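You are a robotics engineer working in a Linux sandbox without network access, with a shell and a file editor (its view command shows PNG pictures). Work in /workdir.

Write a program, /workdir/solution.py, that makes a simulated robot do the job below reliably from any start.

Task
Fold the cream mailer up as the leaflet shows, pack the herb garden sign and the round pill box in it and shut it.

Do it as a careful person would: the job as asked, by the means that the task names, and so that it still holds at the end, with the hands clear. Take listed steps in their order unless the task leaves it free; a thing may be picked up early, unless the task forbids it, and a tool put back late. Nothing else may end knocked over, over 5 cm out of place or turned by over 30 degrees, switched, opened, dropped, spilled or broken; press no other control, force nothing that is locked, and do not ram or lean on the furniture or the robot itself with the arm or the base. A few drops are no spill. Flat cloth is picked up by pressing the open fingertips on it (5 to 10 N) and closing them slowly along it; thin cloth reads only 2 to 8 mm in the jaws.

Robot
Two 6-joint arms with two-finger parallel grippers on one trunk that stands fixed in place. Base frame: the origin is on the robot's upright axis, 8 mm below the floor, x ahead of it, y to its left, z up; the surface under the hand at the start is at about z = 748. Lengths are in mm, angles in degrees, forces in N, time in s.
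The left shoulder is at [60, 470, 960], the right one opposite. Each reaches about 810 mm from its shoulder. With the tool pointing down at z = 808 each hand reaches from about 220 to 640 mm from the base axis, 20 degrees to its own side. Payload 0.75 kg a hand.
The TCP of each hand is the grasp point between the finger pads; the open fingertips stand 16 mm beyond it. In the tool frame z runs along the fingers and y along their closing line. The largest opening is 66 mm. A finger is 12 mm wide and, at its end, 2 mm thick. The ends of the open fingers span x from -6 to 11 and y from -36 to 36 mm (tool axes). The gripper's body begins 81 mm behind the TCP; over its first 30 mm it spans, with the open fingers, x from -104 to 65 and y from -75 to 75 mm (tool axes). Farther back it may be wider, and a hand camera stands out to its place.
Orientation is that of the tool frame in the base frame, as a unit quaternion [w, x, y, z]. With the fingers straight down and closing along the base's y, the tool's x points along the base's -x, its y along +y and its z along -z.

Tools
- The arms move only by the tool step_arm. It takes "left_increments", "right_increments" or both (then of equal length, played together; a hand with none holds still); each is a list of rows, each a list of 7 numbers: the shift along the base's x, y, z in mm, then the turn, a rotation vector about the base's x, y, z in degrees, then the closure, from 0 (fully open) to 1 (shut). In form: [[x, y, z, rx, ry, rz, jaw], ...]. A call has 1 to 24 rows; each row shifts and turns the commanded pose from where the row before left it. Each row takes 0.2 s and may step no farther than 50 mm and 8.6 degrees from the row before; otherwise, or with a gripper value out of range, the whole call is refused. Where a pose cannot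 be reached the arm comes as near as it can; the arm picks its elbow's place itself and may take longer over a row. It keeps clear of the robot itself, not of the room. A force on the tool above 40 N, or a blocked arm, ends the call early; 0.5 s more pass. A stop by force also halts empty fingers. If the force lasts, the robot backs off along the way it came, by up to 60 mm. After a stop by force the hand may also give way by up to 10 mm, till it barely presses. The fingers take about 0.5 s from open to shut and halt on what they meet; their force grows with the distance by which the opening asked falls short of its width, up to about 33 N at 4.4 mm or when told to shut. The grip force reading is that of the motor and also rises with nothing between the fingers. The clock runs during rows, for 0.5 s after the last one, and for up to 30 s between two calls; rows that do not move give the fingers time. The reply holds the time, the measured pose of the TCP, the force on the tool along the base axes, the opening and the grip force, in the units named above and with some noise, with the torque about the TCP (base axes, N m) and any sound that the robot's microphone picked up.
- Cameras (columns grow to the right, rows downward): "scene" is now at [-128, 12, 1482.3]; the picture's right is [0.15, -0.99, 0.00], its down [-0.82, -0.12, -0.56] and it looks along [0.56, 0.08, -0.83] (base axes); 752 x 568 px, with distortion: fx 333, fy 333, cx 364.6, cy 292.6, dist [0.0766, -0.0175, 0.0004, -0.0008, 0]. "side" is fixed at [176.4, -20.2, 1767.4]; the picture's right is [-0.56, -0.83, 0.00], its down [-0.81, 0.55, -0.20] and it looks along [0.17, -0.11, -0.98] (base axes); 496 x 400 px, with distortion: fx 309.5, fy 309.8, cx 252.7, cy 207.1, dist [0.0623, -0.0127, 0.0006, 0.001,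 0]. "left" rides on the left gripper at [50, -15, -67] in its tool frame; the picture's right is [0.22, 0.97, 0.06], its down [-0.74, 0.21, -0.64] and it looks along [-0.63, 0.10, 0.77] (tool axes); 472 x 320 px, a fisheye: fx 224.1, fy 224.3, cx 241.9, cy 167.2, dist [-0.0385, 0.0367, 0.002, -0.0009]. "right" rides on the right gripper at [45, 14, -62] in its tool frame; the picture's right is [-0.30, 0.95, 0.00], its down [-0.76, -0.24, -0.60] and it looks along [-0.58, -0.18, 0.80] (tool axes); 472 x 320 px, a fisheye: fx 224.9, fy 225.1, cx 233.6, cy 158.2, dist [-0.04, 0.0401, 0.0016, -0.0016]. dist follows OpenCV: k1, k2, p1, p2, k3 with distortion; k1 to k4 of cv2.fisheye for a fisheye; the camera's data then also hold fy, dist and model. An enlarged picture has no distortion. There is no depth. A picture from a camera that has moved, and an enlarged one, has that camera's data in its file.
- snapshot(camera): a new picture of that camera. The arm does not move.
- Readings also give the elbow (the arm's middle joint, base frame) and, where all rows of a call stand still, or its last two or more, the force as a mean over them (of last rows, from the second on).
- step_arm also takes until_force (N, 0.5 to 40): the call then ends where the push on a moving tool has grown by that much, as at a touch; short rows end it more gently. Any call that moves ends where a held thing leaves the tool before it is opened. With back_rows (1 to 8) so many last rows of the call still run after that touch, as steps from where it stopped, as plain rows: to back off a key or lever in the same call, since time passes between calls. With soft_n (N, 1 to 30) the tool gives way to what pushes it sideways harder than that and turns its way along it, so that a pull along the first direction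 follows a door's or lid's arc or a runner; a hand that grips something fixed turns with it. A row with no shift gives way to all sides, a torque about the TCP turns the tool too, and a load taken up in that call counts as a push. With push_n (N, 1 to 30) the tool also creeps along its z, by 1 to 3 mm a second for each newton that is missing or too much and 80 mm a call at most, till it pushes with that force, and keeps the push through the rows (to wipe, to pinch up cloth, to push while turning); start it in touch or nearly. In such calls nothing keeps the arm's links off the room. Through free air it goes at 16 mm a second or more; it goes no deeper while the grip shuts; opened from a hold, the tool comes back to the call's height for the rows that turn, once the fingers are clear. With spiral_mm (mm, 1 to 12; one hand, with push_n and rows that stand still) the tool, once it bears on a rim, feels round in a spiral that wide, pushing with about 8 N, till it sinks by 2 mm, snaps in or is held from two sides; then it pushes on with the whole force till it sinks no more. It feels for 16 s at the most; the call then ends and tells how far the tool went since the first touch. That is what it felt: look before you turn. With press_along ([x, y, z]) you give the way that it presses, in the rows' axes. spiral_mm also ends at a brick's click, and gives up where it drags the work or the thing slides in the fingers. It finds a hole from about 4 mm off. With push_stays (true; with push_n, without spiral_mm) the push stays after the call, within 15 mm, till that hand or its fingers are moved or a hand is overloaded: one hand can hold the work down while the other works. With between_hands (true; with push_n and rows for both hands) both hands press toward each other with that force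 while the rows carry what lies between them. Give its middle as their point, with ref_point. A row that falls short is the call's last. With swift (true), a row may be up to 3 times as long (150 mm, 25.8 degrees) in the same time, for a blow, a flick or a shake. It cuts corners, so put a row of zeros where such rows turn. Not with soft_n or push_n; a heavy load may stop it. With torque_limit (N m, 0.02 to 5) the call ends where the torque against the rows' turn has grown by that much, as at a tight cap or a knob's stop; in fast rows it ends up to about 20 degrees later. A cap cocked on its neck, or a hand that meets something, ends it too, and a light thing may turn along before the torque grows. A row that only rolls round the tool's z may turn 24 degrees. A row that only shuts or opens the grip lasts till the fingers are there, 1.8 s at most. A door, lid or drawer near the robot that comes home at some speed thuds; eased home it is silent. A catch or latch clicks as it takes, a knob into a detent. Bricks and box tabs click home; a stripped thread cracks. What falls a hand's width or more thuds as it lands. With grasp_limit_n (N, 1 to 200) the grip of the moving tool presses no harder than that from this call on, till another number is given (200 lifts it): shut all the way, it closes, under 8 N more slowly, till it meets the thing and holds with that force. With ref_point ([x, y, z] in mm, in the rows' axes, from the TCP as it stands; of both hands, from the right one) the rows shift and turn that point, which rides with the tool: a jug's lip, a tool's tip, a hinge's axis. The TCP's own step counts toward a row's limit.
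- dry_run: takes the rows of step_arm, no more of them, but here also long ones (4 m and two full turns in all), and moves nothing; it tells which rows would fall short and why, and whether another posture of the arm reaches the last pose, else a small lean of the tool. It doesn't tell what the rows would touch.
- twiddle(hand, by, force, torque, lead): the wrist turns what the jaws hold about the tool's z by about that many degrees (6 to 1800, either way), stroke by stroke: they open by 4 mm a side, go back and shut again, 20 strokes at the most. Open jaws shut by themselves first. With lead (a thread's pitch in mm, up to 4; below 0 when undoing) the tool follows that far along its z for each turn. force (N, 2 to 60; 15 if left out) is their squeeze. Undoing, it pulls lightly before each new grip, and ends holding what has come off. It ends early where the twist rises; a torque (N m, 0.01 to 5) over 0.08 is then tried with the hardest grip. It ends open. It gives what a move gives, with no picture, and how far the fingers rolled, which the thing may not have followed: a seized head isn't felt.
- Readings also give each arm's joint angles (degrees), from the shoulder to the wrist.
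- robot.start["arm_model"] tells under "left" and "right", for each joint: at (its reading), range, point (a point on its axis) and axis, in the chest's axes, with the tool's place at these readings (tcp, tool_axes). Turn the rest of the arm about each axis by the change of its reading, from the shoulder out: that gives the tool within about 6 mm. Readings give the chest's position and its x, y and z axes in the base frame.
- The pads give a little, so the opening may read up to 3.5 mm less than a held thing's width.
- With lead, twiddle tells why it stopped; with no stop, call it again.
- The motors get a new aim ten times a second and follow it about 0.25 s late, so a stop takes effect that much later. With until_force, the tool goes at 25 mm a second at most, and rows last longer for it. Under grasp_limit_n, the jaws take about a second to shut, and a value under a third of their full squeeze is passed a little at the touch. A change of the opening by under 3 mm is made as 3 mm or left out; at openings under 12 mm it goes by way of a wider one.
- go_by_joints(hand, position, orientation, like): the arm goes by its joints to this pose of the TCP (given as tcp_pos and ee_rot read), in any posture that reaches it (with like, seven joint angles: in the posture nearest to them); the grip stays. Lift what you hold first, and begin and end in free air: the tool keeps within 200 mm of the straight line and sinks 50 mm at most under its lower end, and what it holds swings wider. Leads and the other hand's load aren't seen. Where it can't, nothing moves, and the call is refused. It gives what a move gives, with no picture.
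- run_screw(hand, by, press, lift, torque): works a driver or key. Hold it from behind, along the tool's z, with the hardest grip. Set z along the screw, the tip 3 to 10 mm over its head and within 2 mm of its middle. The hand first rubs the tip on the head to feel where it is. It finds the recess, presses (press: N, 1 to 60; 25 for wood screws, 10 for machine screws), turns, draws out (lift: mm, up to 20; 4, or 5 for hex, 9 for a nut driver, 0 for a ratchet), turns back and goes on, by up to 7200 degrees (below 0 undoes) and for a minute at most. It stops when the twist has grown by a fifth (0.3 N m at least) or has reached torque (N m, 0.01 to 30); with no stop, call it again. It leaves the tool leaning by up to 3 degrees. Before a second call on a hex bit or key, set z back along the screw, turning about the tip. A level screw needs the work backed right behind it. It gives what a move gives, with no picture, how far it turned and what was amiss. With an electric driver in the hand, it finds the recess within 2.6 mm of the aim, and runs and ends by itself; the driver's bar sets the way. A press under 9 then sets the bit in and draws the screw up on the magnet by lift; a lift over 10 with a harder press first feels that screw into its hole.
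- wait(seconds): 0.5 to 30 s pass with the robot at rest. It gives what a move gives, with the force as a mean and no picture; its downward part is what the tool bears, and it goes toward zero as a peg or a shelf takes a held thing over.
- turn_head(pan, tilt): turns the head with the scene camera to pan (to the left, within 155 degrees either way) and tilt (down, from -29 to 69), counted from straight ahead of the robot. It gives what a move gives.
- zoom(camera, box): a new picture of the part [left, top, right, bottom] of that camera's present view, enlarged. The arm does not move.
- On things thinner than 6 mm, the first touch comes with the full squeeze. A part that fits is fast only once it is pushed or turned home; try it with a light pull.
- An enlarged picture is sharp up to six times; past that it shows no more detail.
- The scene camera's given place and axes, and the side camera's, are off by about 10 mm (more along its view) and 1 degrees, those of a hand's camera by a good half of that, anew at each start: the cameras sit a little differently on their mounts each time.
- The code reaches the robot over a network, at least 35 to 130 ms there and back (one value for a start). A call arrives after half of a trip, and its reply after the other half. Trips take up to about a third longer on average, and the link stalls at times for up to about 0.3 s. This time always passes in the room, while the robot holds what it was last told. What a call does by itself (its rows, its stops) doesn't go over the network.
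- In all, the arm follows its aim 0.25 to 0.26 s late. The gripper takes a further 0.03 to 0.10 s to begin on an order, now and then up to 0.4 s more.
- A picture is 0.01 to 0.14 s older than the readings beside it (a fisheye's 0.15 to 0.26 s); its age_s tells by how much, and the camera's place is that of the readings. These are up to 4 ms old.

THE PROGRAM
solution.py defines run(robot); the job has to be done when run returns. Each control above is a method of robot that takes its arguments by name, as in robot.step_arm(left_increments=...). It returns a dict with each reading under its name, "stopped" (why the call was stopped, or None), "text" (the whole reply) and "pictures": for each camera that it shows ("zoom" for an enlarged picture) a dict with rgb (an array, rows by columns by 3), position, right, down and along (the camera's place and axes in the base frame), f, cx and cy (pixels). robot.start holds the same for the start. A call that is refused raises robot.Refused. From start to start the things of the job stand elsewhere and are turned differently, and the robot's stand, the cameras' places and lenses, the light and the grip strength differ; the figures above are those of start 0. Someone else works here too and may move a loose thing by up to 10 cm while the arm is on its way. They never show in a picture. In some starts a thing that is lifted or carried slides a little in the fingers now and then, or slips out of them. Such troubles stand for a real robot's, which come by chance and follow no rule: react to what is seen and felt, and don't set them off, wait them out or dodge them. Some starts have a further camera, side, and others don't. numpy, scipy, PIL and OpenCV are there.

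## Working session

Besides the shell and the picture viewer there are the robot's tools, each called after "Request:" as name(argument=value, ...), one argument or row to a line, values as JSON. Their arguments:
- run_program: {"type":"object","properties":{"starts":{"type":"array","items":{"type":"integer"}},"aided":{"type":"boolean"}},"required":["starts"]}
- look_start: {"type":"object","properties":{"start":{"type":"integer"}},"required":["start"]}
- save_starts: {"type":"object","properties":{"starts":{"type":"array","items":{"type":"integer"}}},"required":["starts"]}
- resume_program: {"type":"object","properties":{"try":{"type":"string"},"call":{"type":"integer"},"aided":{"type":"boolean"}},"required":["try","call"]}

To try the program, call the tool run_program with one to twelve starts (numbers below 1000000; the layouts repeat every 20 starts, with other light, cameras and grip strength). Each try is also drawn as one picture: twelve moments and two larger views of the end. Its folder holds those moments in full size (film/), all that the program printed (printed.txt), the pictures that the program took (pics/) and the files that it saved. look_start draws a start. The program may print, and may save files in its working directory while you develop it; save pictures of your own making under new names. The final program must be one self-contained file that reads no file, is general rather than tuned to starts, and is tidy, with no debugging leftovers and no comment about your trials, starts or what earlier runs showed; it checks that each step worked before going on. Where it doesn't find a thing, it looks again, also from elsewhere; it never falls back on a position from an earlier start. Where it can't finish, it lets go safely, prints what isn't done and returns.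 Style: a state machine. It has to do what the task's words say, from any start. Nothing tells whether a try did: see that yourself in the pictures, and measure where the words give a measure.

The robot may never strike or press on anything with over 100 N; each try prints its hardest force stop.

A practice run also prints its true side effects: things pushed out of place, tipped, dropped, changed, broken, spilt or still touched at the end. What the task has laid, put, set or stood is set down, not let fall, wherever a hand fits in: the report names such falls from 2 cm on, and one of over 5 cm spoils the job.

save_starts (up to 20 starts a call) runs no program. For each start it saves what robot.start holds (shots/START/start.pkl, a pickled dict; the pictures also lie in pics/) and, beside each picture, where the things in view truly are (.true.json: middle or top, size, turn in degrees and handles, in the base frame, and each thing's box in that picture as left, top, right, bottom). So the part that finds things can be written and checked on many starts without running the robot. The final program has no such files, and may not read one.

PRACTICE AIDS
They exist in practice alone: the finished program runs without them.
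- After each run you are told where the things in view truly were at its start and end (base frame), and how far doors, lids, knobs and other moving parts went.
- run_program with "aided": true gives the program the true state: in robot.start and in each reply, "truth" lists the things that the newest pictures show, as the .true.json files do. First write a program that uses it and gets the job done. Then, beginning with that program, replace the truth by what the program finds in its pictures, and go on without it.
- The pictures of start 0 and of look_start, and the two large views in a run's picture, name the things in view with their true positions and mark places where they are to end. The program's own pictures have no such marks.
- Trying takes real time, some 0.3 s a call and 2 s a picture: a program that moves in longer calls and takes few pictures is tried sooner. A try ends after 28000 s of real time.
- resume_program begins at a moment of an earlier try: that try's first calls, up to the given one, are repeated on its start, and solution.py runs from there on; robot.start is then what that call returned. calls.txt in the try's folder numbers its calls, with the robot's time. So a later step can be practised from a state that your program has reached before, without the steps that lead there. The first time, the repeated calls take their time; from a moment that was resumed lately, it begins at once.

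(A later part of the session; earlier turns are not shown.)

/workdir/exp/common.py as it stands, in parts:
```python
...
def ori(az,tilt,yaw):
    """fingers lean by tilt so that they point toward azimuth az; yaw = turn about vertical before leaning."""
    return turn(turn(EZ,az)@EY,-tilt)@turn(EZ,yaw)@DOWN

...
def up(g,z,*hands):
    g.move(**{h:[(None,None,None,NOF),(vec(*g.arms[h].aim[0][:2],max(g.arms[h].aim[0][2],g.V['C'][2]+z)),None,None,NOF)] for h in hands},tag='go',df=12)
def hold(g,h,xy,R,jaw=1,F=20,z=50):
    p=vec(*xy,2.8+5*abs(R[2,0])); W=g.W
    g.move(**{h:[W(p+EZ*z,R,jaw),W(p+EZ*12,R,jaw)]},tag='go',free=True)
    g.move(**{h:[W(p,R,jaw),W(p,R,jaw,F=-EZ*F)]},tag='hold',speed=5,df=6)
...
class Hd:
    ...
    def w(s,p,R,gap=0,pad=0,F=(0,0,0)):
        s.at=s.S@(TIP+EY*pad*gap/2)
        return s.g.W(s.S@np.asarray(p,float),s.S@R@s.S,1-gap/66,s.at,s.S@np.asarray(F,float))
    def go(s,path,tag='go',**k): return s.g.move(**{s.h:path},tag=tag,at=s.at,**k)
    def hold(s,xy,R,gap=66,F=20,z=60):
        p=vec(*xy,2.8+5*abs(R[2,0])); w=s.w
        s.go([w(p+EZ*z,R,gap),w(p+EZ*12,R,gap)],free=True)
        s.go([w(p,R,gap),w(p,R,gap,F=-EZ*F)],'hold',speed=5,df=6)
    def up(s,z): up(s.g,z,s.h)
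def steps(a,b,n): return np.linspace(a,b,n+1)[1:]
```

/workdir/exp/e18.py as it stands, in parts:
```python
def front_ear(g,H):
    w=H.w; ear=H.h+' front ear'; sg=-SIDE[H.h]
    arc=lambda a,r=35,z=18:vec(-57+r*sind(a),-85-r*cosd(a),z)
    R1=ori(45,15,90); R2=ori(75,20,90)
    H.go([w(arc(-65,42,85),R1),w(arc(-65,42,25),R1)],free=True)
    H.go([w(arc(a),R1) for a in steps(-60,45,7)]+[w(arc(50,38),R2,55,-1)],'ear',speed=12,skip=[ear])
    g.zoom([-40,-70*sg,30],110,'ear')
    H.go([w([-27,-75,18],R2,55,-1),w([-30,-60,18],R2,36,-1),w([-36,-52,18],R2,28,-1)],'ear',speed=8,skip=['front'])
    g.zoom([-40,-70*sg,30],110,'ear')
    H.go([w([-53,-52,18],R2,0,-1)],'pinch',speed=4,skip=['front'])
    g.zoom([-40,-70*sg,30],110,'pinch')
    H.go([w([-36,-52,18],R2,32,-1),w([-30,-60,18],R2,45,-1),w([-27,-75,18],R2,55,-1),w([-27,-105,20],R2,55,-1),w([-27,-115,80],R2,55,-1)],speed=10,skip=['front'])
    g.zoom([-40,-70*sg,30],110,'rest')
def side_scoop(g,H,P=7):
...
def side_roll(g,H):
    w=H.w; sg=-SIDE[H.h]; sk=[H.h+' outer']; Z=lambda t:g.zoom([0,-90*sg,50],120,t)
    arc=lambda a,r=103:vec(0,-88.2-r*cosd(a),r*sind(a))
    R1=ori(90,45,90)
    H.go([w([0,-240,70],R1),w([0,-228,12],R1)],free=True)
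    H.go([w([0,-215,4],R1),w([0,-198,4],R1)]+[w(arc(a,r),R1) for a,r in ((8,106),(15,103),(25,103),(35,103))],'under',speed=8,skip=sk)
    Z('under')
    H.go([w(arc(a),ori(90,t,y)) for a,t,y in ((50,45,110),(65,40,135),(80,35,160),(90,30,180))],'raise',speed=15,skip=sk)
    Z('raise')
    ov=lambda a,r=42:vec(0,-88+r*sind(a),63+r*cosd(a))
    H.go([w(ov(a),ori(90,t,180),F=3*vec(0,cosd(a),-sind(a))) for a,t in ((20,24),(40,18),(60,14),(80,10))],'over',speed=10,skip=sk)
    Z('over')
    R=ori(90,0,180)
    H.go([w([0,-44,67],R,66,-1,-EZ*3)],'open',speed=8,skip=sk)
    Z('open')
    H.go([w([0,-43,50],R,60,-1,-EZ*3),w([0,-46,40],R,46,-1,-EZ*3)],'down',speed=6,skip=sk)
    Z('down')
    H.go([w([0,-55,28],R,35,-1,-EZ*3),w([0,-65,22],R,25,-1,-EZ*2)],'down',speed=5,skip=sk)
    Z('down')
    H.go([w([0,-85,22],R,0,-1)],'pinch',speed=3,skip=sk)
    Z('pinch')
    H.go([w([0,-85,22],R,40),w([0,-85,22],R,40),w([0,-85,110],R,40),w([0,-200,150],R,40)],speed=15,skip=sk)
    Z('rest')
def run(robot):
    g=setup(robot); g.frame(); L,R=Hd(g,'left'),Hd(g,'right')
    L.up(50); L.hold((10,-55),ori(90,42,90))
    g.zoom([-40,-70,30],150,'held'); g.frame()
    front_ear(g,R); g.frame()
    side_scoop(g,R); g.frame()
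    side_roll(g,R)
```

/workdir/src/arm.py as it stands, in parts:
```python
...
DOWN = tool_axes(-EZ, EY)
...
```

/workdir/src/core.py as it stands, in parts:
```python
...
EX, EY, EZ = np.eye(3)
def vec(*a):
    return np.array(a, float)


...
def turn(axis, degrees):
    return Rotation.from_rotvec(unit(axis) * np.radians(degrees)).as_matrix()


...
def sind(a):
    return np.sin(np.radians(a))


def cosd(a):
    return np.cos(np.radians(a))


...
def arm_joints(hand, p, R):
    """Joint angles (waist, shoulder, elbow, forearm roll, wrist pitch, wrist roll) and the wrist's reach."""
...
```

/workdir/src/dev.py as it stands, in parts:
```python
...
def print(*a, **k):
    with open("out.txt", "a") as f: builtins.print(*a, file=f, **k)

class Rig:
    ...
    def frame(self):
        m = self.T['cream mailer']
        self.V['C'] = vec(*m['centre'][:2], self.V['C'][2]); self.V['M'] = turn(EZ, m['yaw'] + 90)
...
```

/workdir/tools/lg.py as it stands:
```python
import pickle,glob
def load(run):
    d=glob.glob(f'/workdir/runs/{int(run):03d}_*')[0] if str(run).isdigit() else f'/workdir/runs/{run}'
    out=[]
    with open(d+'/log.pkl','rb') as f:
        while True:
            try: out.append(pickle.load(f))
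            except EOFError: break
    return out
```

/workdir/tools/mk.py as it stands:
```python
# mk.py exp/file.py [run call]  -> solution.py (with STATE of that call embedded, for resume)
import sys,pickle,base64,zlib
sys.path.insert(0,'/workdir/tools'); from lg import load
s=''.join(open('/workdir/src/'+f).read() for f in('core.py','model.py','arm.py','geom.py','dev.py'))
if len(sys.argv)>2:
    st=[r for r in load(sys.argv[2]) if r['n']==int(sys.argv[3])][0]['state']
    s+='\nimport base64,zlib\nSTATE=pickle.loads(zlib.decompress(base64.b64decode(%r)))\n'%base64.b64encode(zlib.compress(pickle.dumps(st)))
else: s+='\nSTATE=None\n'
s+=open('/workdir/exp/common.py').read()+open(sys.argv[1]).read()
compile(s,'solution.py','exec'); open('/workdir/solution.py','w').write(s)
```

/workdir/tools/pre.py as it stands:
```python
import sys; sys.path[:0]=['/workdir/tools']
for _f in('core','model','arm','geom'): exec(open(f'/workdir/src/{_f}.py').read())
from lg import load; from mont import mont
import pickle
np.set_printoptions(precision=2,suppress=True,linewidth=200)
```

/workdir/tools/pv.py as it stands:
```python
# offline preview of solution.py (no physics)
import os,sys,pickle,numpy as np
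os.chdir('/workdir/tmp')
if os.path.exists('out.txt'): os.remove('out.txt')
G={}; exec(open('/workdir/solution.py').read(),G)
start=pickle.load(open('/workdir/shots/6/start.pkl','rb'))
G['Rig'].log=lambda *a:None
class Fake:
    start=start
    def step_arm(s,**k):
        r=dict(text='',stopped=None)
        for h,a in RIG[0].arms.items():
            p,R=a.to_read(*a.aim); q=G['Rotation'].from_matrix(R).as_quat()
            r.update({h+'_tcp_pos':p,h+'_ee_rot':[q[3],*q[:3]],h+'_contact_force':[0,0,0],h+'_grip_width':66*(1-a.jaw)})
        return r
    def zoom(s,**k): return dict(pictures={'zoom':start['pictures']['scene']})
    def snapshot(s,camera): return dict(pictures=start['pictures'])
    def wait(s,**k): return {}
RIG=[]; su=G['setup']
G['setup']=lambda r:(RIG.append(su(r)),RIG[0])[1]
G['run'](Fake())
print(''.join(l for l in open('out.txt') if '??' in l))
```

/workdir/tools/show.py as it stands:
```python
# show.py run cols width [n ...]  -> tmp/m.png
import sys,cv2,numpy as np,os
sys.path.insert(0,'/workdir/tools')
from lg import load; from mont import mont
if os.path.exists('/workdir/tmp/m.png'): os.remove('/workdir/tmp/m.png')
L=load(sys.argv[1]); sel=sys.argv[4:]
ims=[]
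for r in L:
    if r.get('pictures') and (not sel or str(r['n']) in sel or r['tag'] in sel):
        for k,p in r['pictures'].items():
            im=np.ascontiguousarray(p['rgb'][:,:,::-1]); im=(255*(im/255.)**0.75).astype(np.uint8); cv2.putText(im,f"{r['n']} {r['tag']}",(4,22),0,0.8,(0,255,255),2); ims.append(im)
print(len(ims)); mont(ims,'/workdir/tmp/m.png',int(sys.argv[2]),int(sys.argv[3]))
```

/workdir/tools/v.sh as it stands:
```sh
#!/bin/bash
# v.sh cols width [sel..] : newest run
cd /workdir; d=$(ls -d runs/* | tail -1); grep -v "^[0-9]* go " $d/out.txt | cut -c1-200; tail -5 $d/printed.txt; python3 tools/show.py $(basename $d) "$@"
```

View /workdir/tmp/m.png

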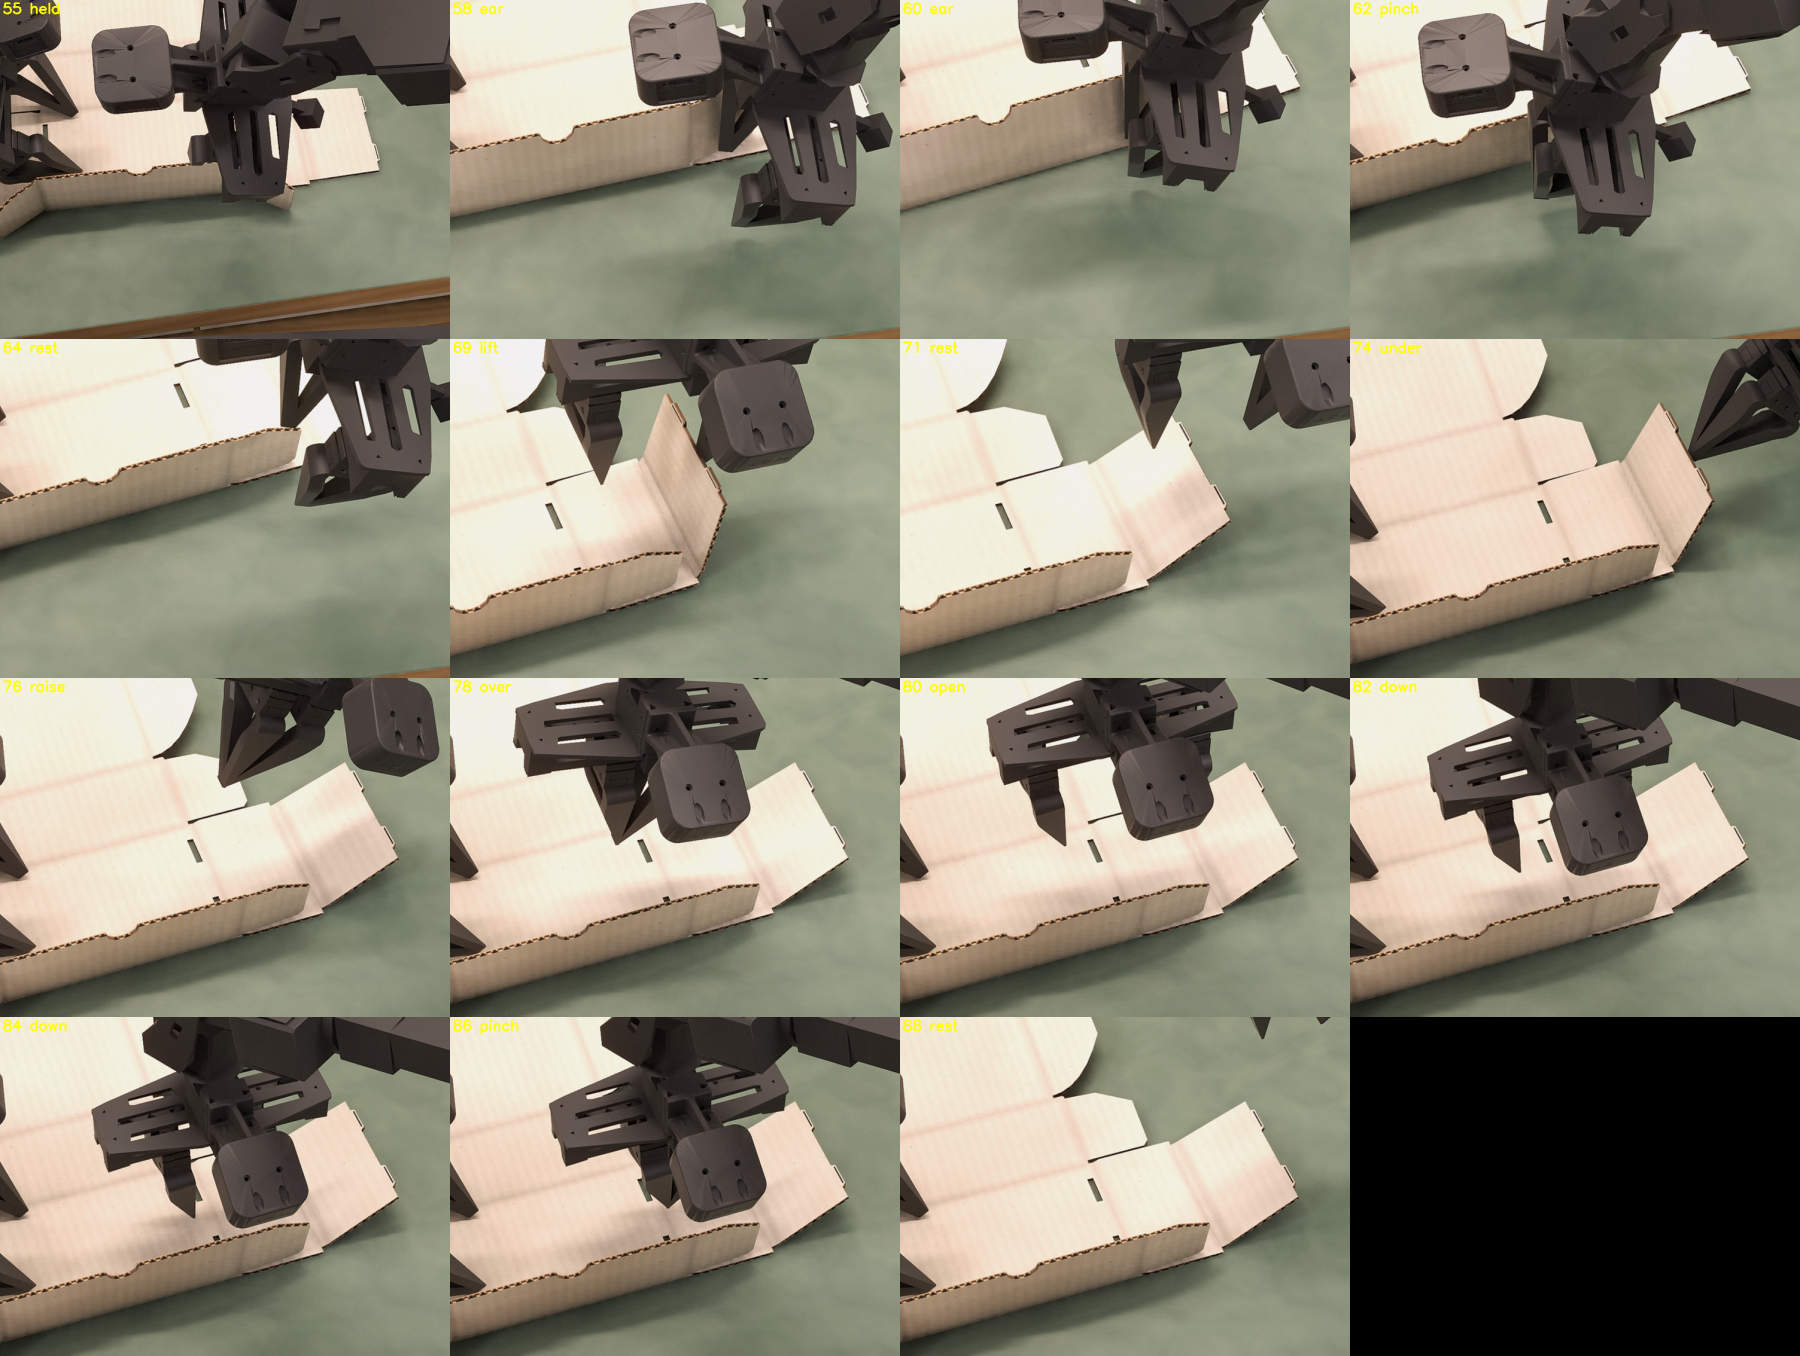

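```bash
cd /workdir
python3 - <<'E'
s=open('exp/e18.py').read()
s=s.replace("arc=lambda a,r=35,z=18:vec(-57+r*sind(a),-85-r*cosd(a),z)","arc=lambda a,r=37,z=9:vec(-56+r*sind(a),-85-r*cosd(a),z+max(0,5*sind(a)))")
s=s.replace("R1=ori(45,15,90); R2=ori(75,20,90)","R1=ori(0,32,90); R2=ori(75,22,90)")
s=s.replace("[w(arc(a),R1) for a in steps(-60,45,7)]+[w(arc(50,38),R2,55,-1)]","[w(arc(a),ori(max(a,0),32,90)) for a in steps(-60,45,7)]+[w(arc(50,38),ori(55,28,90),55,-1)]")
s=s.replace(",18]",",15]")
s=s.replace("    side_scoop(g,R); g.frame()\n","    if g.T['right front ear']['now']<60: return\n    side_scoop(g,R); g.frame()\n")
open('exp/e18.py','w').write(s)
E
python3 tools/mk.py exp/e18.py 22 55 && python3 tools/pv.py
```

```text
   ?? 61 ear 13 r:pitch(pitch 9,12)
```

Request:
resume_program(
  try="022_start6",
  call=55,
  aided=true,
)

```text
start 6: the program ran to its end; ended at 93 s after 13 calls; force stops 0; side effects: om is still touched; picture: runs/023_start6/film.png
truly, at the start (base frame, mm): cream mailer middle [364.0, 24.0, 747.0], turned -91.0 degrees; herb garden sign middle [541.0, -395.0, 753.0], turned -17.0 degrees; cream mailer inside top [368.0, 24.0, 748.0], turned -91.0 degrees; round pill box middle [308.0, 338.0, 753.0], turned 50.0 degrees; cream mailer left wall top middle [366.0, 177.0, 747.0], turned to 0.0 degrees (shut 90.0, open 0.0); cream mailer left outer wall middle [366.0, 143.0, 747.0], turned to -0.0 degrees (shut 90.0, open 0.0); cream mailer left inner wall middle [367.0, 210.0, 747.0], turned to 0.0 degrees (shut 90.0, open 0.0); cream mailer left back ear middle [449.0, 131.0, 747.0], turned to 0.0 degrees (shut 90.0, open 0.0); cream mailer left front ear middle [283.0, 134.0, 747.0], turned to -0.0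 degrees (shut 90.0, open 0.0); cream mailer left lid wing middle [533.0, 121.0, 747.0], turned to 0.0 degrees (shut 90.0, open 0.0); cream mailer back wall middle [449.0, 23.0, 747.0], turned to -0.0 degrees (shut 90.0, open 0.0); cream mailer front wall middle [280.0, 25.0, 747.0], turned to 0.0 degrees (shut 90.0, open 0.0); cream mailer lid middle [532.0, 21.0, 747.0], turned to -0.0 degrees (shut 90.0, open 0.0); cream mailer right front ear middle [279.0, -84.0, 747.0], turned to -0.0 degrees (shut 90.0, open 0.0); cream mailer right outer wall middle [362.0, -95.0, 747.0], turned to -0.0 degrees (shut 90.0, open 0.0); cream mailer right wall top middle [362.0, -129.0, 747.0], turned to 0.0 degrees (shut 90.0, open 0.0)
truly, at the end (base frame, mm): cream mailer middle [408.0, 22.0, 747.0], turned -86.0 degrees; herb garden sign middle [541.0, -395.0, 753.0], turned -17.0 degrees; cream mailer inside top [412.0, 22.0, 748.0], turned -86.0 degrees; round pill box middle [308.0, 338.0, 753.0], turned 50.0 degrees; cream mailer left outer wall middle [399.0, 141.0, 747.0], turned to 0.0 degrees (shut 90.0, open 0.0); cream mailer right front ear middle [368.0, -88.0, 777.0], turned to 24.4 degrees (shut 90.0, open 0.0); cream mailer left back ear middle [482.0, 137.0, 753.0], turned to 0.0 degrees (shut 90.0, open 0.0); cream mailer left wall top middle [397.0, 174.0, 747.0], turned to 0.1 degrees (shut 90.0, open 0.0); cream mailer left front ear middle [330.0, 122.0, 774.0], turned to -30.8 degrees (shut 90.0, open 0.0); cream mailer front wall middle [350.0, 17.0, 777.0], turned to 82.2 degrees (shut 90.0, open 0.0); cream mailer back wall middle [492.0, 28.0, 753.0], turned to 11.8 degrees (shut 90.0, open 0.0); cream mailer right outer wall middle [417.0, -97.0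, 747.0], turned to 0.0 degrees (shut 90.0, open 0.0); cream mailer right wall top middle [420.0, -130.0, 747.0], turned to 0.2 degrees (shut 90.0, open 0.0); cream mailer left inner wall middle [394.0, 207.0, 747.0], turned to 0.0 degrees (shut 90.0, open 0.0); cream mailer right inner wall middle [423.0, -164.0, 747.0], turned to 0.2 degrees (shut 90.0, open 0.0); cream mailer left lid wing middle [566.0, 134.0, 770.0], turned to 0.1 degrees (shut 90.0, open 0.0)
truly, parts that move: cream mailer left wall top turns from 90 (shut) to 0 (open) degrees: 0 at the start, 0 to 0.1 on the way, 0.1 at the end; cream mailer left outer wall turns from 90 (shut) to 0 (open) degrees: -0 at the start, -0 to -0 on the way, 0 at the end; cream mailer left inner wall turns from 90 (shut) to 0 (open) degrees: 0 at the start, 0 to 0 on the way, 0 at the end; cream mailer left back ear turns from 90 (shut) to 0 (open) degrees: 0 at the start, 0 to 0 on the way, 0 at the end; cream mailer left front ear turns from 90 (shut) to 0 (open) degrees: -0 at the start, -30.8 to -0 on the way, -30.8 at the end; cream mailer left lid wing turns from 90 (shut) to 0 (open) degrees: 0 at the start, 0 to 0.1 on the way, 0.1 at the end; cream mailer back wall turns from 90 (shut) to 0 (open) degrees: -0 at the start, -0 to 12.6 on the way, 11.8 at the end; cream mailer front wall turns from 90 (shut) to 0 (open) degrees: 0 at the start, 0 to 84.5 on the way, 82.2 at the end
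```

```bash
cd /workdir; tools/v.sh 4 400
```

```text
58 hold l tip [12.2 55.6  6.5] miss [ 2.2  0.8  0.3  0.2 -0.2  0.1] F [-5.   4.9 23.1] w 66.0
   == 59 held M [407.0, 22.0, 747.0] -86.0 0  back=12 front=81 Lfear=-31 Rfear=-31
   ?? 61 ear 13 r:pitch(pitch 9,12)
61 ear r tip [ -23.4 -104.1   19. ] miss [ 2.9  5.5  5.6  1.  -0.7 -0.2] F [-0.3  0.7  1.1] w 55.4
   == 62 ear M [407.0, 22.0, 747.0] -86.0 0  back=12 front=82 Lfear=-31 Rfear=26
63 ear r tip [-35.4 -52.7  14.6] miss [ 0.5 -0.5 -0.5  0.4  0.1  0.1] F [-2.8 -3.5  0.8] w 27.4
   == 64 ear M [407.0, 22.0, 747.0] -86.0 0  back=12 front=82 Lfear=-31 Rfear=26
65 pinch r tip [-51.9 -52.   12.9] miss [ 1.   0.1 -2.1  0.2  0.2 -0.2] F [4.1 4.3 0.4] w 1.9
   == 66 pinch M [408.0, 22.0, 747.0] -86.0 0  back=12 front=84 Lfear=-31 Rfear=24
   == 68 rest M [408.0, 22.0, 747.0] -86.0 0  back=12 front=82 Lfear=-31 Rfear=24
5
```

View /workdir/tmp/m.png

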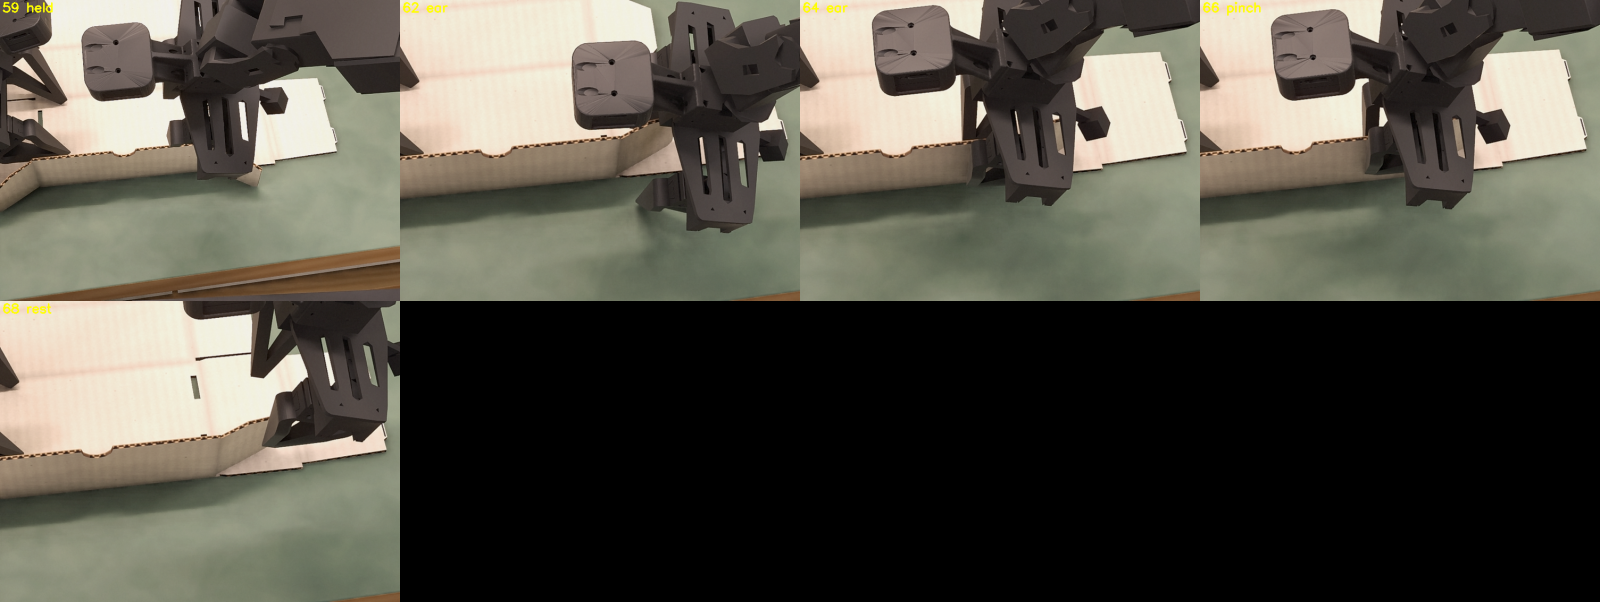

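```bash
cd /workdir; cat > tmp/sing.py <<'E'
exec(open('/workdir/tools/pre.py').read())
def ori(az,tilt,yaw): return turn(turn(EZ,az)@EY,-tilt)@turn(EZ,yaw)@DOWN
for p in ((280,-110,755),(340,-110,755),(400,-50,750),(400,-210,750),(450,-110,755),(400,-88,850),(330,-50,750)):
    print(p,'  pitch/forearm/reach; az=',(-30,0,30,60,90,120,150,180))
    for t in (0,15,30,45,60):
        s=''
        for az in (-30,0,30,60,90,120,150,180):
            R=ori(az,t,90); q,r=arm_joints('right',vec(*p)-R[:,2]*16,R); s+='%3d/%4d/%3d  '%(q[4],q[3],r)
        print('  ',t,'\t',s)
E
python3 tmp/sing.py; python3 - <<'E'
import sys; sys.path.insert(0,'/workdir/tools')
from lg import load
for r in load(23): 
    if r['call']=='step_arm': print(r['n'],r['tag'],r['right_joint angles'],r['left_joint angles'])
E
```

```text
(280, -110, 755)   pitch/forearm/reach; az= (-30, 0, 30, 60, 90, 120, 150, 180)
   0 	  45/   0/422   45/   0/422   45/   0/422   45/   0/422   45/   0/422   45/   0/422   45/   0/422   45/   0/422  
   15 	  47/ -20/424   36/ -23/395   26/ -18/373   21/   1/366   27/  19/375   37/  23/398   48/  19/426   58/  13/453  
   30 	  55/ -36/433   37/ -51/377   18/ -75/331    3/ 161/314   20/  72/335   39/  50/382   57/  34/438   73/  22/487  
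   45 	  66/ -46/448   46/ -71/369   33/-118/301   30/ 176/274   34/ 113/306   48/  68/377   68/  44/455   89/  29/520  
   60 	  79/ -54/467   60/ -82/374   54/-128/289   58/ 177/254   54/ 123/296   61/  78/383   81/  52/475  104/  36/551  
(340, -110, 755)   pitch/forearm/reach; az= (-30, 0, 30, 60, 90, 120, 150, 180)
   0 	  49/   0/456   49/   0/456   49/   0/456   49/   0/456   49/   0/456   49/   0/456   49/   0/456   49/   0/456  
   15 	  49/ -19/451   38/ -20/424   28/ -13/404   26/   5/400   33/  18/413   44/  21/438   55/  17/467   65/  12/492  
   30 	  55/ -37/454   35/ -51/399   15/ -67/358    5/  69/349   25/  58/377   46/  43/427   65/  30/483   82/  20/529  
   45 	  64/ -49/463   43/ -76/385   28/-126/324   25/ 160/310   34/  96/352   54/  60/426   77/  40/503   99/  27/565  
   60 	  76/ -59/478   56/ -89/384   51/-139/307   52/ 165/288   52/ 111/343   66/  71/433   89/  49/525  119/  37/597  
(400, -50, 750)   pitch/forearm/reach; az= (-30, 0, 30, 60, 90, 120, 150, 180)
   0 	  63/   0/540   63/   0/540   63/   0/540   63/   0/540   63/   0/540   63/   0/540   63/   0/540   63/   0/540  
   15 	  61/ -17/534   48/ -16/507   39/  -9/488   37/   4/485   44/  14/498   56/  17/522   69/  15/551   82/  10/577  
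   30 	  64/ -33/534   41/ -41/480   20/ -39/441   13/  23/434   32/  43/462   55/  36/512   79/  28/567  109/  21/614  
   45 	  71/ -47/541   44/ -67/463   21/-110/405   15/ 144/394   34/  80/436   60/  54/509   91/  40/586  118/  31/649  
   60 	  81/ -59/552   54/ -86/458   41/-136/385   39/ 161/371   47/ 103/424   69/  67/514  107/  54/607  126/  42/681  
(400, -210, 750)   pitch/forearm/reach; az= (-30, 0, 30, 60, 90, 120, 150, 180)
   0 	  45/   0/428   45/   0/428   45/   0/428   45/   0/428   45/   0/428   45/   0/428   45/   0/428   45/   0/428  
   15 	  39/ -22/409   29/ -21/385   22/  -5/372   24/  15/377   34/  23/396   45/  21/424   56/  15/452   63/   9/473  
   30 	  42/ -46/399   23/ -67/349    5/-117/322   14/  83/331   33/  55/373   52/  38/428   69/  26/480   82/  14/518  
   45 	  52/ -62/399   35/-102/325   30/-163/283   31/ 131/298   43/  79/361   62/  50/439   83/  33/509  102/  19/559  
   60 	  65/ -72/408   54/-113/318   58/-166/264   55/ 139/284   57/  90/362   74/  58/455   97/  40/538  123/  27/596  
(450, -110, 755)   pitch/forearm/reach; az= (-30, 0, 30, 60, 90, 120, 150, 180)
   0 	  62/   0/530   62/   0/530   62/   0/530   62/   0/530   62/   0/530   62/   0/530   62/   0/530   62/   0/530  
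   15 	  56/ -17/516   44/ -15/491   37/  -5/476   38/   7/477   46/  16/494   58/  17/521   71/  14/549   83/   9/573  
   30 	  57/ -36/509   34/ -43/457   14/ -32/426   17/  37/429   38/  42/464   60/  34/518   84/  26/572  112/  18/614  
   45 	  63/ -52/509   37/ -77/434   17/-134/386   19/ 121/391   40/  72/444   67/  49/521   99/  37/596  122/  27/653  
   60 	  72/ -65/516   49/ -98/424   40/-153/364   41/ 144/369   52/  91/437   76/  61/531  113/  51/620  131/  37/686  
(400, -88, 850)   pitch/forearm/reach; az= (-30, 0, 30, 60, 90, 120, 150, 180)
   0 	  70/   0/522   70/   0/522   70/   0/522   70/   0/522   70/   0/522   70/   0/522   70/   0/522   70/   0/522  
   15 	  67/ -16/512   56/ -14/486   48/  -6/469   47/   4/467   54/  13/481   65/  16/506   77/  14/534   88/  10/558  
   30 	  68/ -32/506   47/ -35/453   27/ -24/417   25/  17/413   42/  35/443   63/  33/494   85/  27/549  108/  19/593  
   45 	  73/ -47/505   46/ -61/427   17/ -84/372   11/  93/365   39/  65/412   67/  49/487   95/  39/564  127/  32/624  
   60 	  80/ -59/507   54/ -83/411   33/-131/339   30/ 148/330   48/  91/392   74/  63/486  105/  50/578  134/  45/650  
(330, -50, 750)   pitch/forearm/reach; az= (-30, 0, 30, 60, 90, 120, 150, 180)
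   0 	  55/   0/499   55/   0/499   55/   0/499   55/   0/499   55/   0/499   55/   0/499   55/   0/499   55/   0/499  
   15 	  57/ -17/499   45/ -18/471   35/ -13/450   31/   1/443   36/  15/453   47/  19/476   59/  17/505   70/  12/531  
   30 	  63/ -33/506   42/ -44/450   20/ -52/407    6/  15/392   24/  52/413   45/  42/460   67/  31/516   87/  21/565  
   45 	  72/ -45/518   47/ -66/439   27/-108/374   19/ 171/351   30/  98/384   52/  61/453   77/  43/532  107/  31/598  
   60 	  83/ -55/534   59/ -81/440   46/-127/358   46/ 174/328   47/ 117/371   63/  75/457   89/  52/550  123/  44/628  
56 go [59.7, 22.6, 0.0, 100.0, -11.7, 31.2, -27.6] [37.4, 36.9, 0.0, 101.4, 69.5, 33.2, -109.7]
57 go [59.7, 22.6, 0.0, 100.0, -11.7, 31.2, -27.6] [37.3, 39.1, 0.0, 101.4, 72.7, 32.6, -113.9]
58 hold [59.7, 22.6, 0.0, 100.0, -11.7, 31.2, -27.6] [37.2, 41.0, 0.0, 100.7, 74.5, 32.6, -116.2]
60 go [67.0, 32.1, 0.0, 107.7, -49.8, 38.9, 13.3] [37.2, 41.0, 0.0, 100.7, 74.5, 32.6, -116.2]
61 ear [48.6, 31.6, 0.0, 111.2, 29.6, 11.2, -72.7] [37.2, 41.0, 0.0, 100.7, 74.6, 32.6, -116.5]
63 ear [50.1, 38.7, 0.0, 92.7, 22.1, 32.0, -60.5] [37.2, 41.0, 0.0, 100.7, 74.7, 32.6, -116.5]
65 pinch [50.4, 38.6, 0.0, 93.0, 22.0, 32.0, -60.5] [37.2, 41.0, 0.0, 100.7, 74.8, 32.5, -116.5]
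67 go [44.5, 24.3, 0.0, 103.9, 23.5, 36.7, -66.2] [37.2, 41.0, 0.0, 100.7, 74.8, 32.5, -116.6]
```

```bash
cd /workdir
python3 - <<'E'
s=open('exp/e18.py').read()
a=s.index("    R1=ori(0,32,90)"); b=s.index("    g.zoom([-40,-70*sg,30],110,'ear')")
s=s[:a]+'''    R2=ori(90,40,90)
    H.go([w(arc(10,40,75),R2,50,-1),w(arc(10,40,22),R2,50,-1)],free=True)
    H.go([w(arc(a,34,11),R2,50,-1) for a in steps(0,80,8)],'ear',speed=6,skip=[ear])
'''+s[b:]
s=s.replace("w([-27,-75,15],R2,55,-1),w([-30,-60,15],R2,36,-1),w([-36,-52,15],R2,28,-1)],'ear',speed=8","w([-25,-72,15],R2,44,-1),w([-31,-58,15],R2,34,-1),w([-36,-45,15],R2,28,-1)],'ear',speed=5")
s=s.replace("[-53,-52,15]","[-53,-45,15]").replace("[-36,-52,15]","[-36,-45,15]")
s=s.replace("    L.up(50); L.hold((10,-55),ori(90,42,90))\n    g.zoom([-40,-70,30],150,'held'); g.frame()\n","")
s=s.replace("'open',speed=8","'open',speed=3")
open('exp/e18.py','w').write(s)
E
python3 tools/mk.py exp/e18.py 23 68 && python3 tools/pv.py
```

```text
   ?? 69 go 6 r:right front ear(0,tip-,5)
```

Request:
resume_program(
  try="023_start6",
  call=68,
  aided=true,
)

```text
start 6: the program ran to its end; ended at 146 s after 33 calls; force stops 0; side effects: om is still touched; picture: runs/024_start6/film.png
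truly, at the start (base frame, mm): cream mailer middle [364.0, 24.0, 747.0], turned -91.0 degrees; herb garden sign middle [541.0, -395.0, 753.0], turned -17.0 degrees; cream mailer inside top [368.0, 24.0, 748.0], turned -91.0 degrees; round pill box middle [308.0, 338.0, 753.0], turned 50.0 degrees; cream mailer left wall top middle [366.0, 177.0, 747.0], turned to 0.0 degrees (shut 90.0, open 0.0); cream mailer left outer wall middle [366.0, 143.0, 747.0], turned to -0.0 degrees (shut 90.0, open 0.0); cream mailer left inner wall middle [367.0, 210.0, 747.0], turned to 0.0 degrees (shut 90.0, open 0.0); cream mailer left back ear middle [449.0, 131.0, 747.0], turned to 0.0 degrees (shut 90.0, open 0.0); cream mailer left front ear middle [283.0, 134.0, 747.0], turned to -0.0 degrees (shut 90.0, open 0.0); cream mailer left lid wing middle [533.0, 121.0, 747.0], turned to 0.0 degrees (shut 90.0, open 0.0); cream mailer back wall middle [449.0, 23.0, 747.0], turned to -0.0 degrees (shut 90.0, open 0.0); cream mailer front wall middle [280.0, 25.0, 747.0], turned to 0.0 degrees (shut 90.0, open 0.0); cream mailer lid middle [532.0, 21.0, 747.0], turned to -0.0 degrees (shut 90.0, open 0.0); cream mailer right front ear middle [279.0, -84.0, 747.0], turned to -0.0 degrees (shut 90.0, open 0.0); cream mailer right outer wall middle [362.0, -95.0, 747.0], turned to -0.0 degrees (shut 90.0, open 0.0); cream mailer right wall top middle [362.0, -129.0, 747.0], turned to 0.0 degrees (shut 90.0, open 0.0)
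truly, at the end (base frame, mm): cream mailer middle [408.0, 21.0, 747.0], turned -86.0 degrees; herb garden sign middle [541.0, -395.0, 753.0], turned -17.0 degrees; cream mailer inside top [412.0, 21.0, 748.0], turned -86.0 degrees; round pill box middle [308.0, 338.0, 753.0], turned 50.0 degrees; cream mailer left outer wall middle [399.0, 139.0, 747.0], turned to 0.0 degrees (shut 90.0, open 0.0); cream mailer left back ear middle [483.0, 135.0, 753.0], turned to 0.0 degrees (shut 90.0, open 0.0); cream mailer left wall top middle [397.0, 173.0, 747.0], turned to 0.1 degrees (shut 90.0, open 0.0); cream mailer left front ear middle [329.0, 120.0, 773.0], turned to -30.8 degrees (shut 90.0, open 0.0); cream mailer front wall middle [349.0, 16.0, 776.0], turned to 79.6 degrees (shut 90.0, open 0.0); cream mailer back wall middle [492.0, 27.0, 753.0], turned to 11.8 degrees (shut 90.0, open 0.0); cream mailer left inner wall middle [394.0, 206.0, 747.0], turned to 0.0 degrees (shut 90.0, open 0.0); cream mailer right inner wall middle [419.0, -125.0, 793.0], turned to 81.9 degrees (shut 90.0, open 0.0); cream mailer right front ear middle [379.0, -67.0, 780.0], turned to 89.5 degrees (shut 90.0, open 0.0); cream mailer left lid wing middle [566.0, 132.0, 770.0], turned to 0.1 degrees (shut 90.0, open 0.0); cream mailer right wall top middle [420.0, -130.0, 763.0], turned to 9.0 degrees (shut 90.0, open 0.0); cream mailer lid middle [573.0, 33.0, 770.0], turned to -0.3 degrees (shut 90.0, open 0.0)
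truly, parts that move: cream mailer left wall top turns from 90 (shut) to 0 (open) degrees: 0 at the start, 0 to 0.1 on the way, 0.1 at the end; cream mailer left outer wall turns from 90 (shut) to 0 (open) degrees: -0 at the start, -0 to -0 on the way, 0 at the end; cream mailer left inner wall turns from 90 (shut) to 0 (open) degrees: 0 at the start, 0 to 0 on the way, 0 at the end; cream mailer left back ear turns from 90 (shut) to 0 (open) degrees: 0 at the start, 0 to 0 on the way, 0 at the end; cream mailer left front ear turns from 90 (shut) to 0 (open) degrees: -0 at the start, -30.8 to -0 on the way, -30.8 at the end; cream mailer left lid wing turns from 90 (shut) to 0 (open) degrees: 0 at the start, 0 to 0.1 on the way, 0.1 at the end; cream mailer back wall turns from 90 (shut) to 0 (open) degrees: -0 at the start, -0 to 12.6 on the way, 11.8 at the end; cream mailer front wall turns from 90 (shut) to 0 (open) degrees: 0 at the start, 0 to 89.9 on the way, 79.6 at the end
```

```bash
cd /workdir; tools/v.sh 4 400
```

```text
   ?? 69 go 6 r:right front ear(0,tip-,5)
70 ear r tip [-22.2 -93.9  14.4] miss [ 0.6 -2.9 -1.5  0.1 -0.2  0.3] F [-3.  -3.9  1.5] w 49.6
   == 71 ear M [408.0, 22.0, 747.0] -86.0 0  back=12 front=84 Lfear=-31 Rfear=84
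72 ear r tip [-33.3 -47.3  14.6] miss [ 2.7 -2.1 -0.5  0.5 -0.  -0.1] F [-1.6 -3.4  1. ] w 27.1
   == 73 ear M [408.0, 22.0, 747.0] -86.0 0  back=12 front=78 Lfear=-31 Rfear=156
74 pinch r tip [-48.1 -46.4  14.5] miss [ 4.9 -1.1 -0.5  0.5 -0.1  0.3] F [ 3.9  3.6 -0.1] w 7.6
   == 75 pinch M [408.0, 22.0, 747.0] -86.0 0  back=12 front=90 Lfear=-31 Rfear=172
   == 77 rest M [408.0, 22.0, 747.0] -86.0 0  back=12 front=79 Lfear=-31 Rfear=93
80 push l tip [44.8 55.2  6.7] miss [ 2.7  0.4  0.5  0.  -0.1  0. ] F [-1.9  5.6 22.7] w 66.0
80 push r tip [  -1.2 -212.6    1.4] miss [-1.3  1.1  0.1 -0.4  0.1 -0. ] F [-2.2 -8.   4.4] w 65.2
81 lift r tip [  -1.9 -165.4   59.9] miss [-2.2  2.3  2.1  0.4  0.2 -0.2] F [-3.1 -4.8  1.1] w 64.3
   == 82 lift M [408.0, 22.0, 747.0] -86.0 0  back=12 front=79 Lfear=-31 Rfear=93 Rinner=48 Router=8 Rtop=22
   ?? 83 go 11 r:right inner(0,tip-,8)
   == 84 rest M [408.0, 22.0, 747.0] -86.0 0  back=12 front=79 Lfear=-31 Rfear=93 Rinner=22 Router=1 Rtop=8
86 under r tip [  -0.3 -175.2   56.1] miss [-0.1 -2.7 -3.   0.2  0.1  0.1] F [-0.5 -1.8 -3. ] w 0.0
   == 87 under M [408.0, 22.0, 747.0] -86.0 0  back=12 front=79 Lfear=-31 Rfear=93 Rinner=33 Router=16 Rtop=14
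88 raise r tip [  2.5 -90.8 103.1] miss [ 2.7 -2.4  0.1  0.1 -0.2  0.6] F [-3.  -3.1  0.5] w 0.0
   == 89 raise M [409.0, 22.0, 747.0] -86.0 0  back=12 front=79 Lfear=-31 Rfear=93 Rinner=40 Router=64 Rtop=18
90 over r tip [ -2.4 -46.   67.1] miss [-2.2  0.5 -3.2 -0.  -0.7 -0.1] F [-4.3 -3.7  2. ] w 0.0
   == 91 over M [409.0, 22.0, 747.0] -86.0 0  back=12 front=79 Lfear=-31 Rfear=93 Rinner=80 Router=82 Rtop=23
92 open r tip [ -2.1 -45.4  63.3] miss [-1.8 -1.4 -3.4 -0.4 -0.3 -0.1] F [-4.2 -4.6  1.7] w 66.0
   == 93 open M [409.0, 22.0, 747.0] -86.0 0  back=12 front=80 Lfear=-31 Rfear=77 Rinner=97 Router=26 Rtop=18
94 down r tip [  1.1 -50.4  36.7] miss [ 1.5 -4.2 -3.  -0.5 -0.7  0.1] F [-3.6 -4.9  1.5] w 46.4
   == 95 down M [409.0, 22.0, 747.0] -86.0 0  back=12 front=80 Lfear=-31 Rfear=98 Rinner=135 Router=31 Rtop=19
96 down r tip [ -0.2 -66.1  21.5] miss [ 0.  -1.1 -0.4 -0.1 -0.2 -0.1] F [ 4.4  4.9 -0.9] w 25.3
   == 97 down M [409.0, 22.0, 747.0] -86.0 0  back=12 front=80 Lfear=-31 Rfear=93 Rinner=152 Router=28 Rtop=18
   ?? 98 pinch 3 r:right front ear(0,fing-,2)
98 pinch r tip [ -0.9 -82.7  21.4] miss [-1.1  2.1 -0.6  0.3  0.1 -0.4] F [ 4.2  5.4 -0.3] w 1.9
   == 99 pinch M [409.0, 22.0, 747.0] -86.0 0  back=12 front=80 Lfear=-31 Rfear=90 Rinner=146 Router=22 Rtop=14
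   == 101 rest M [408.0, 21.0, 747.0] -86.0 0  back=12 front=80 Lfear=-31 Rfear=90 Rinner=82 Rtop=9
14
```

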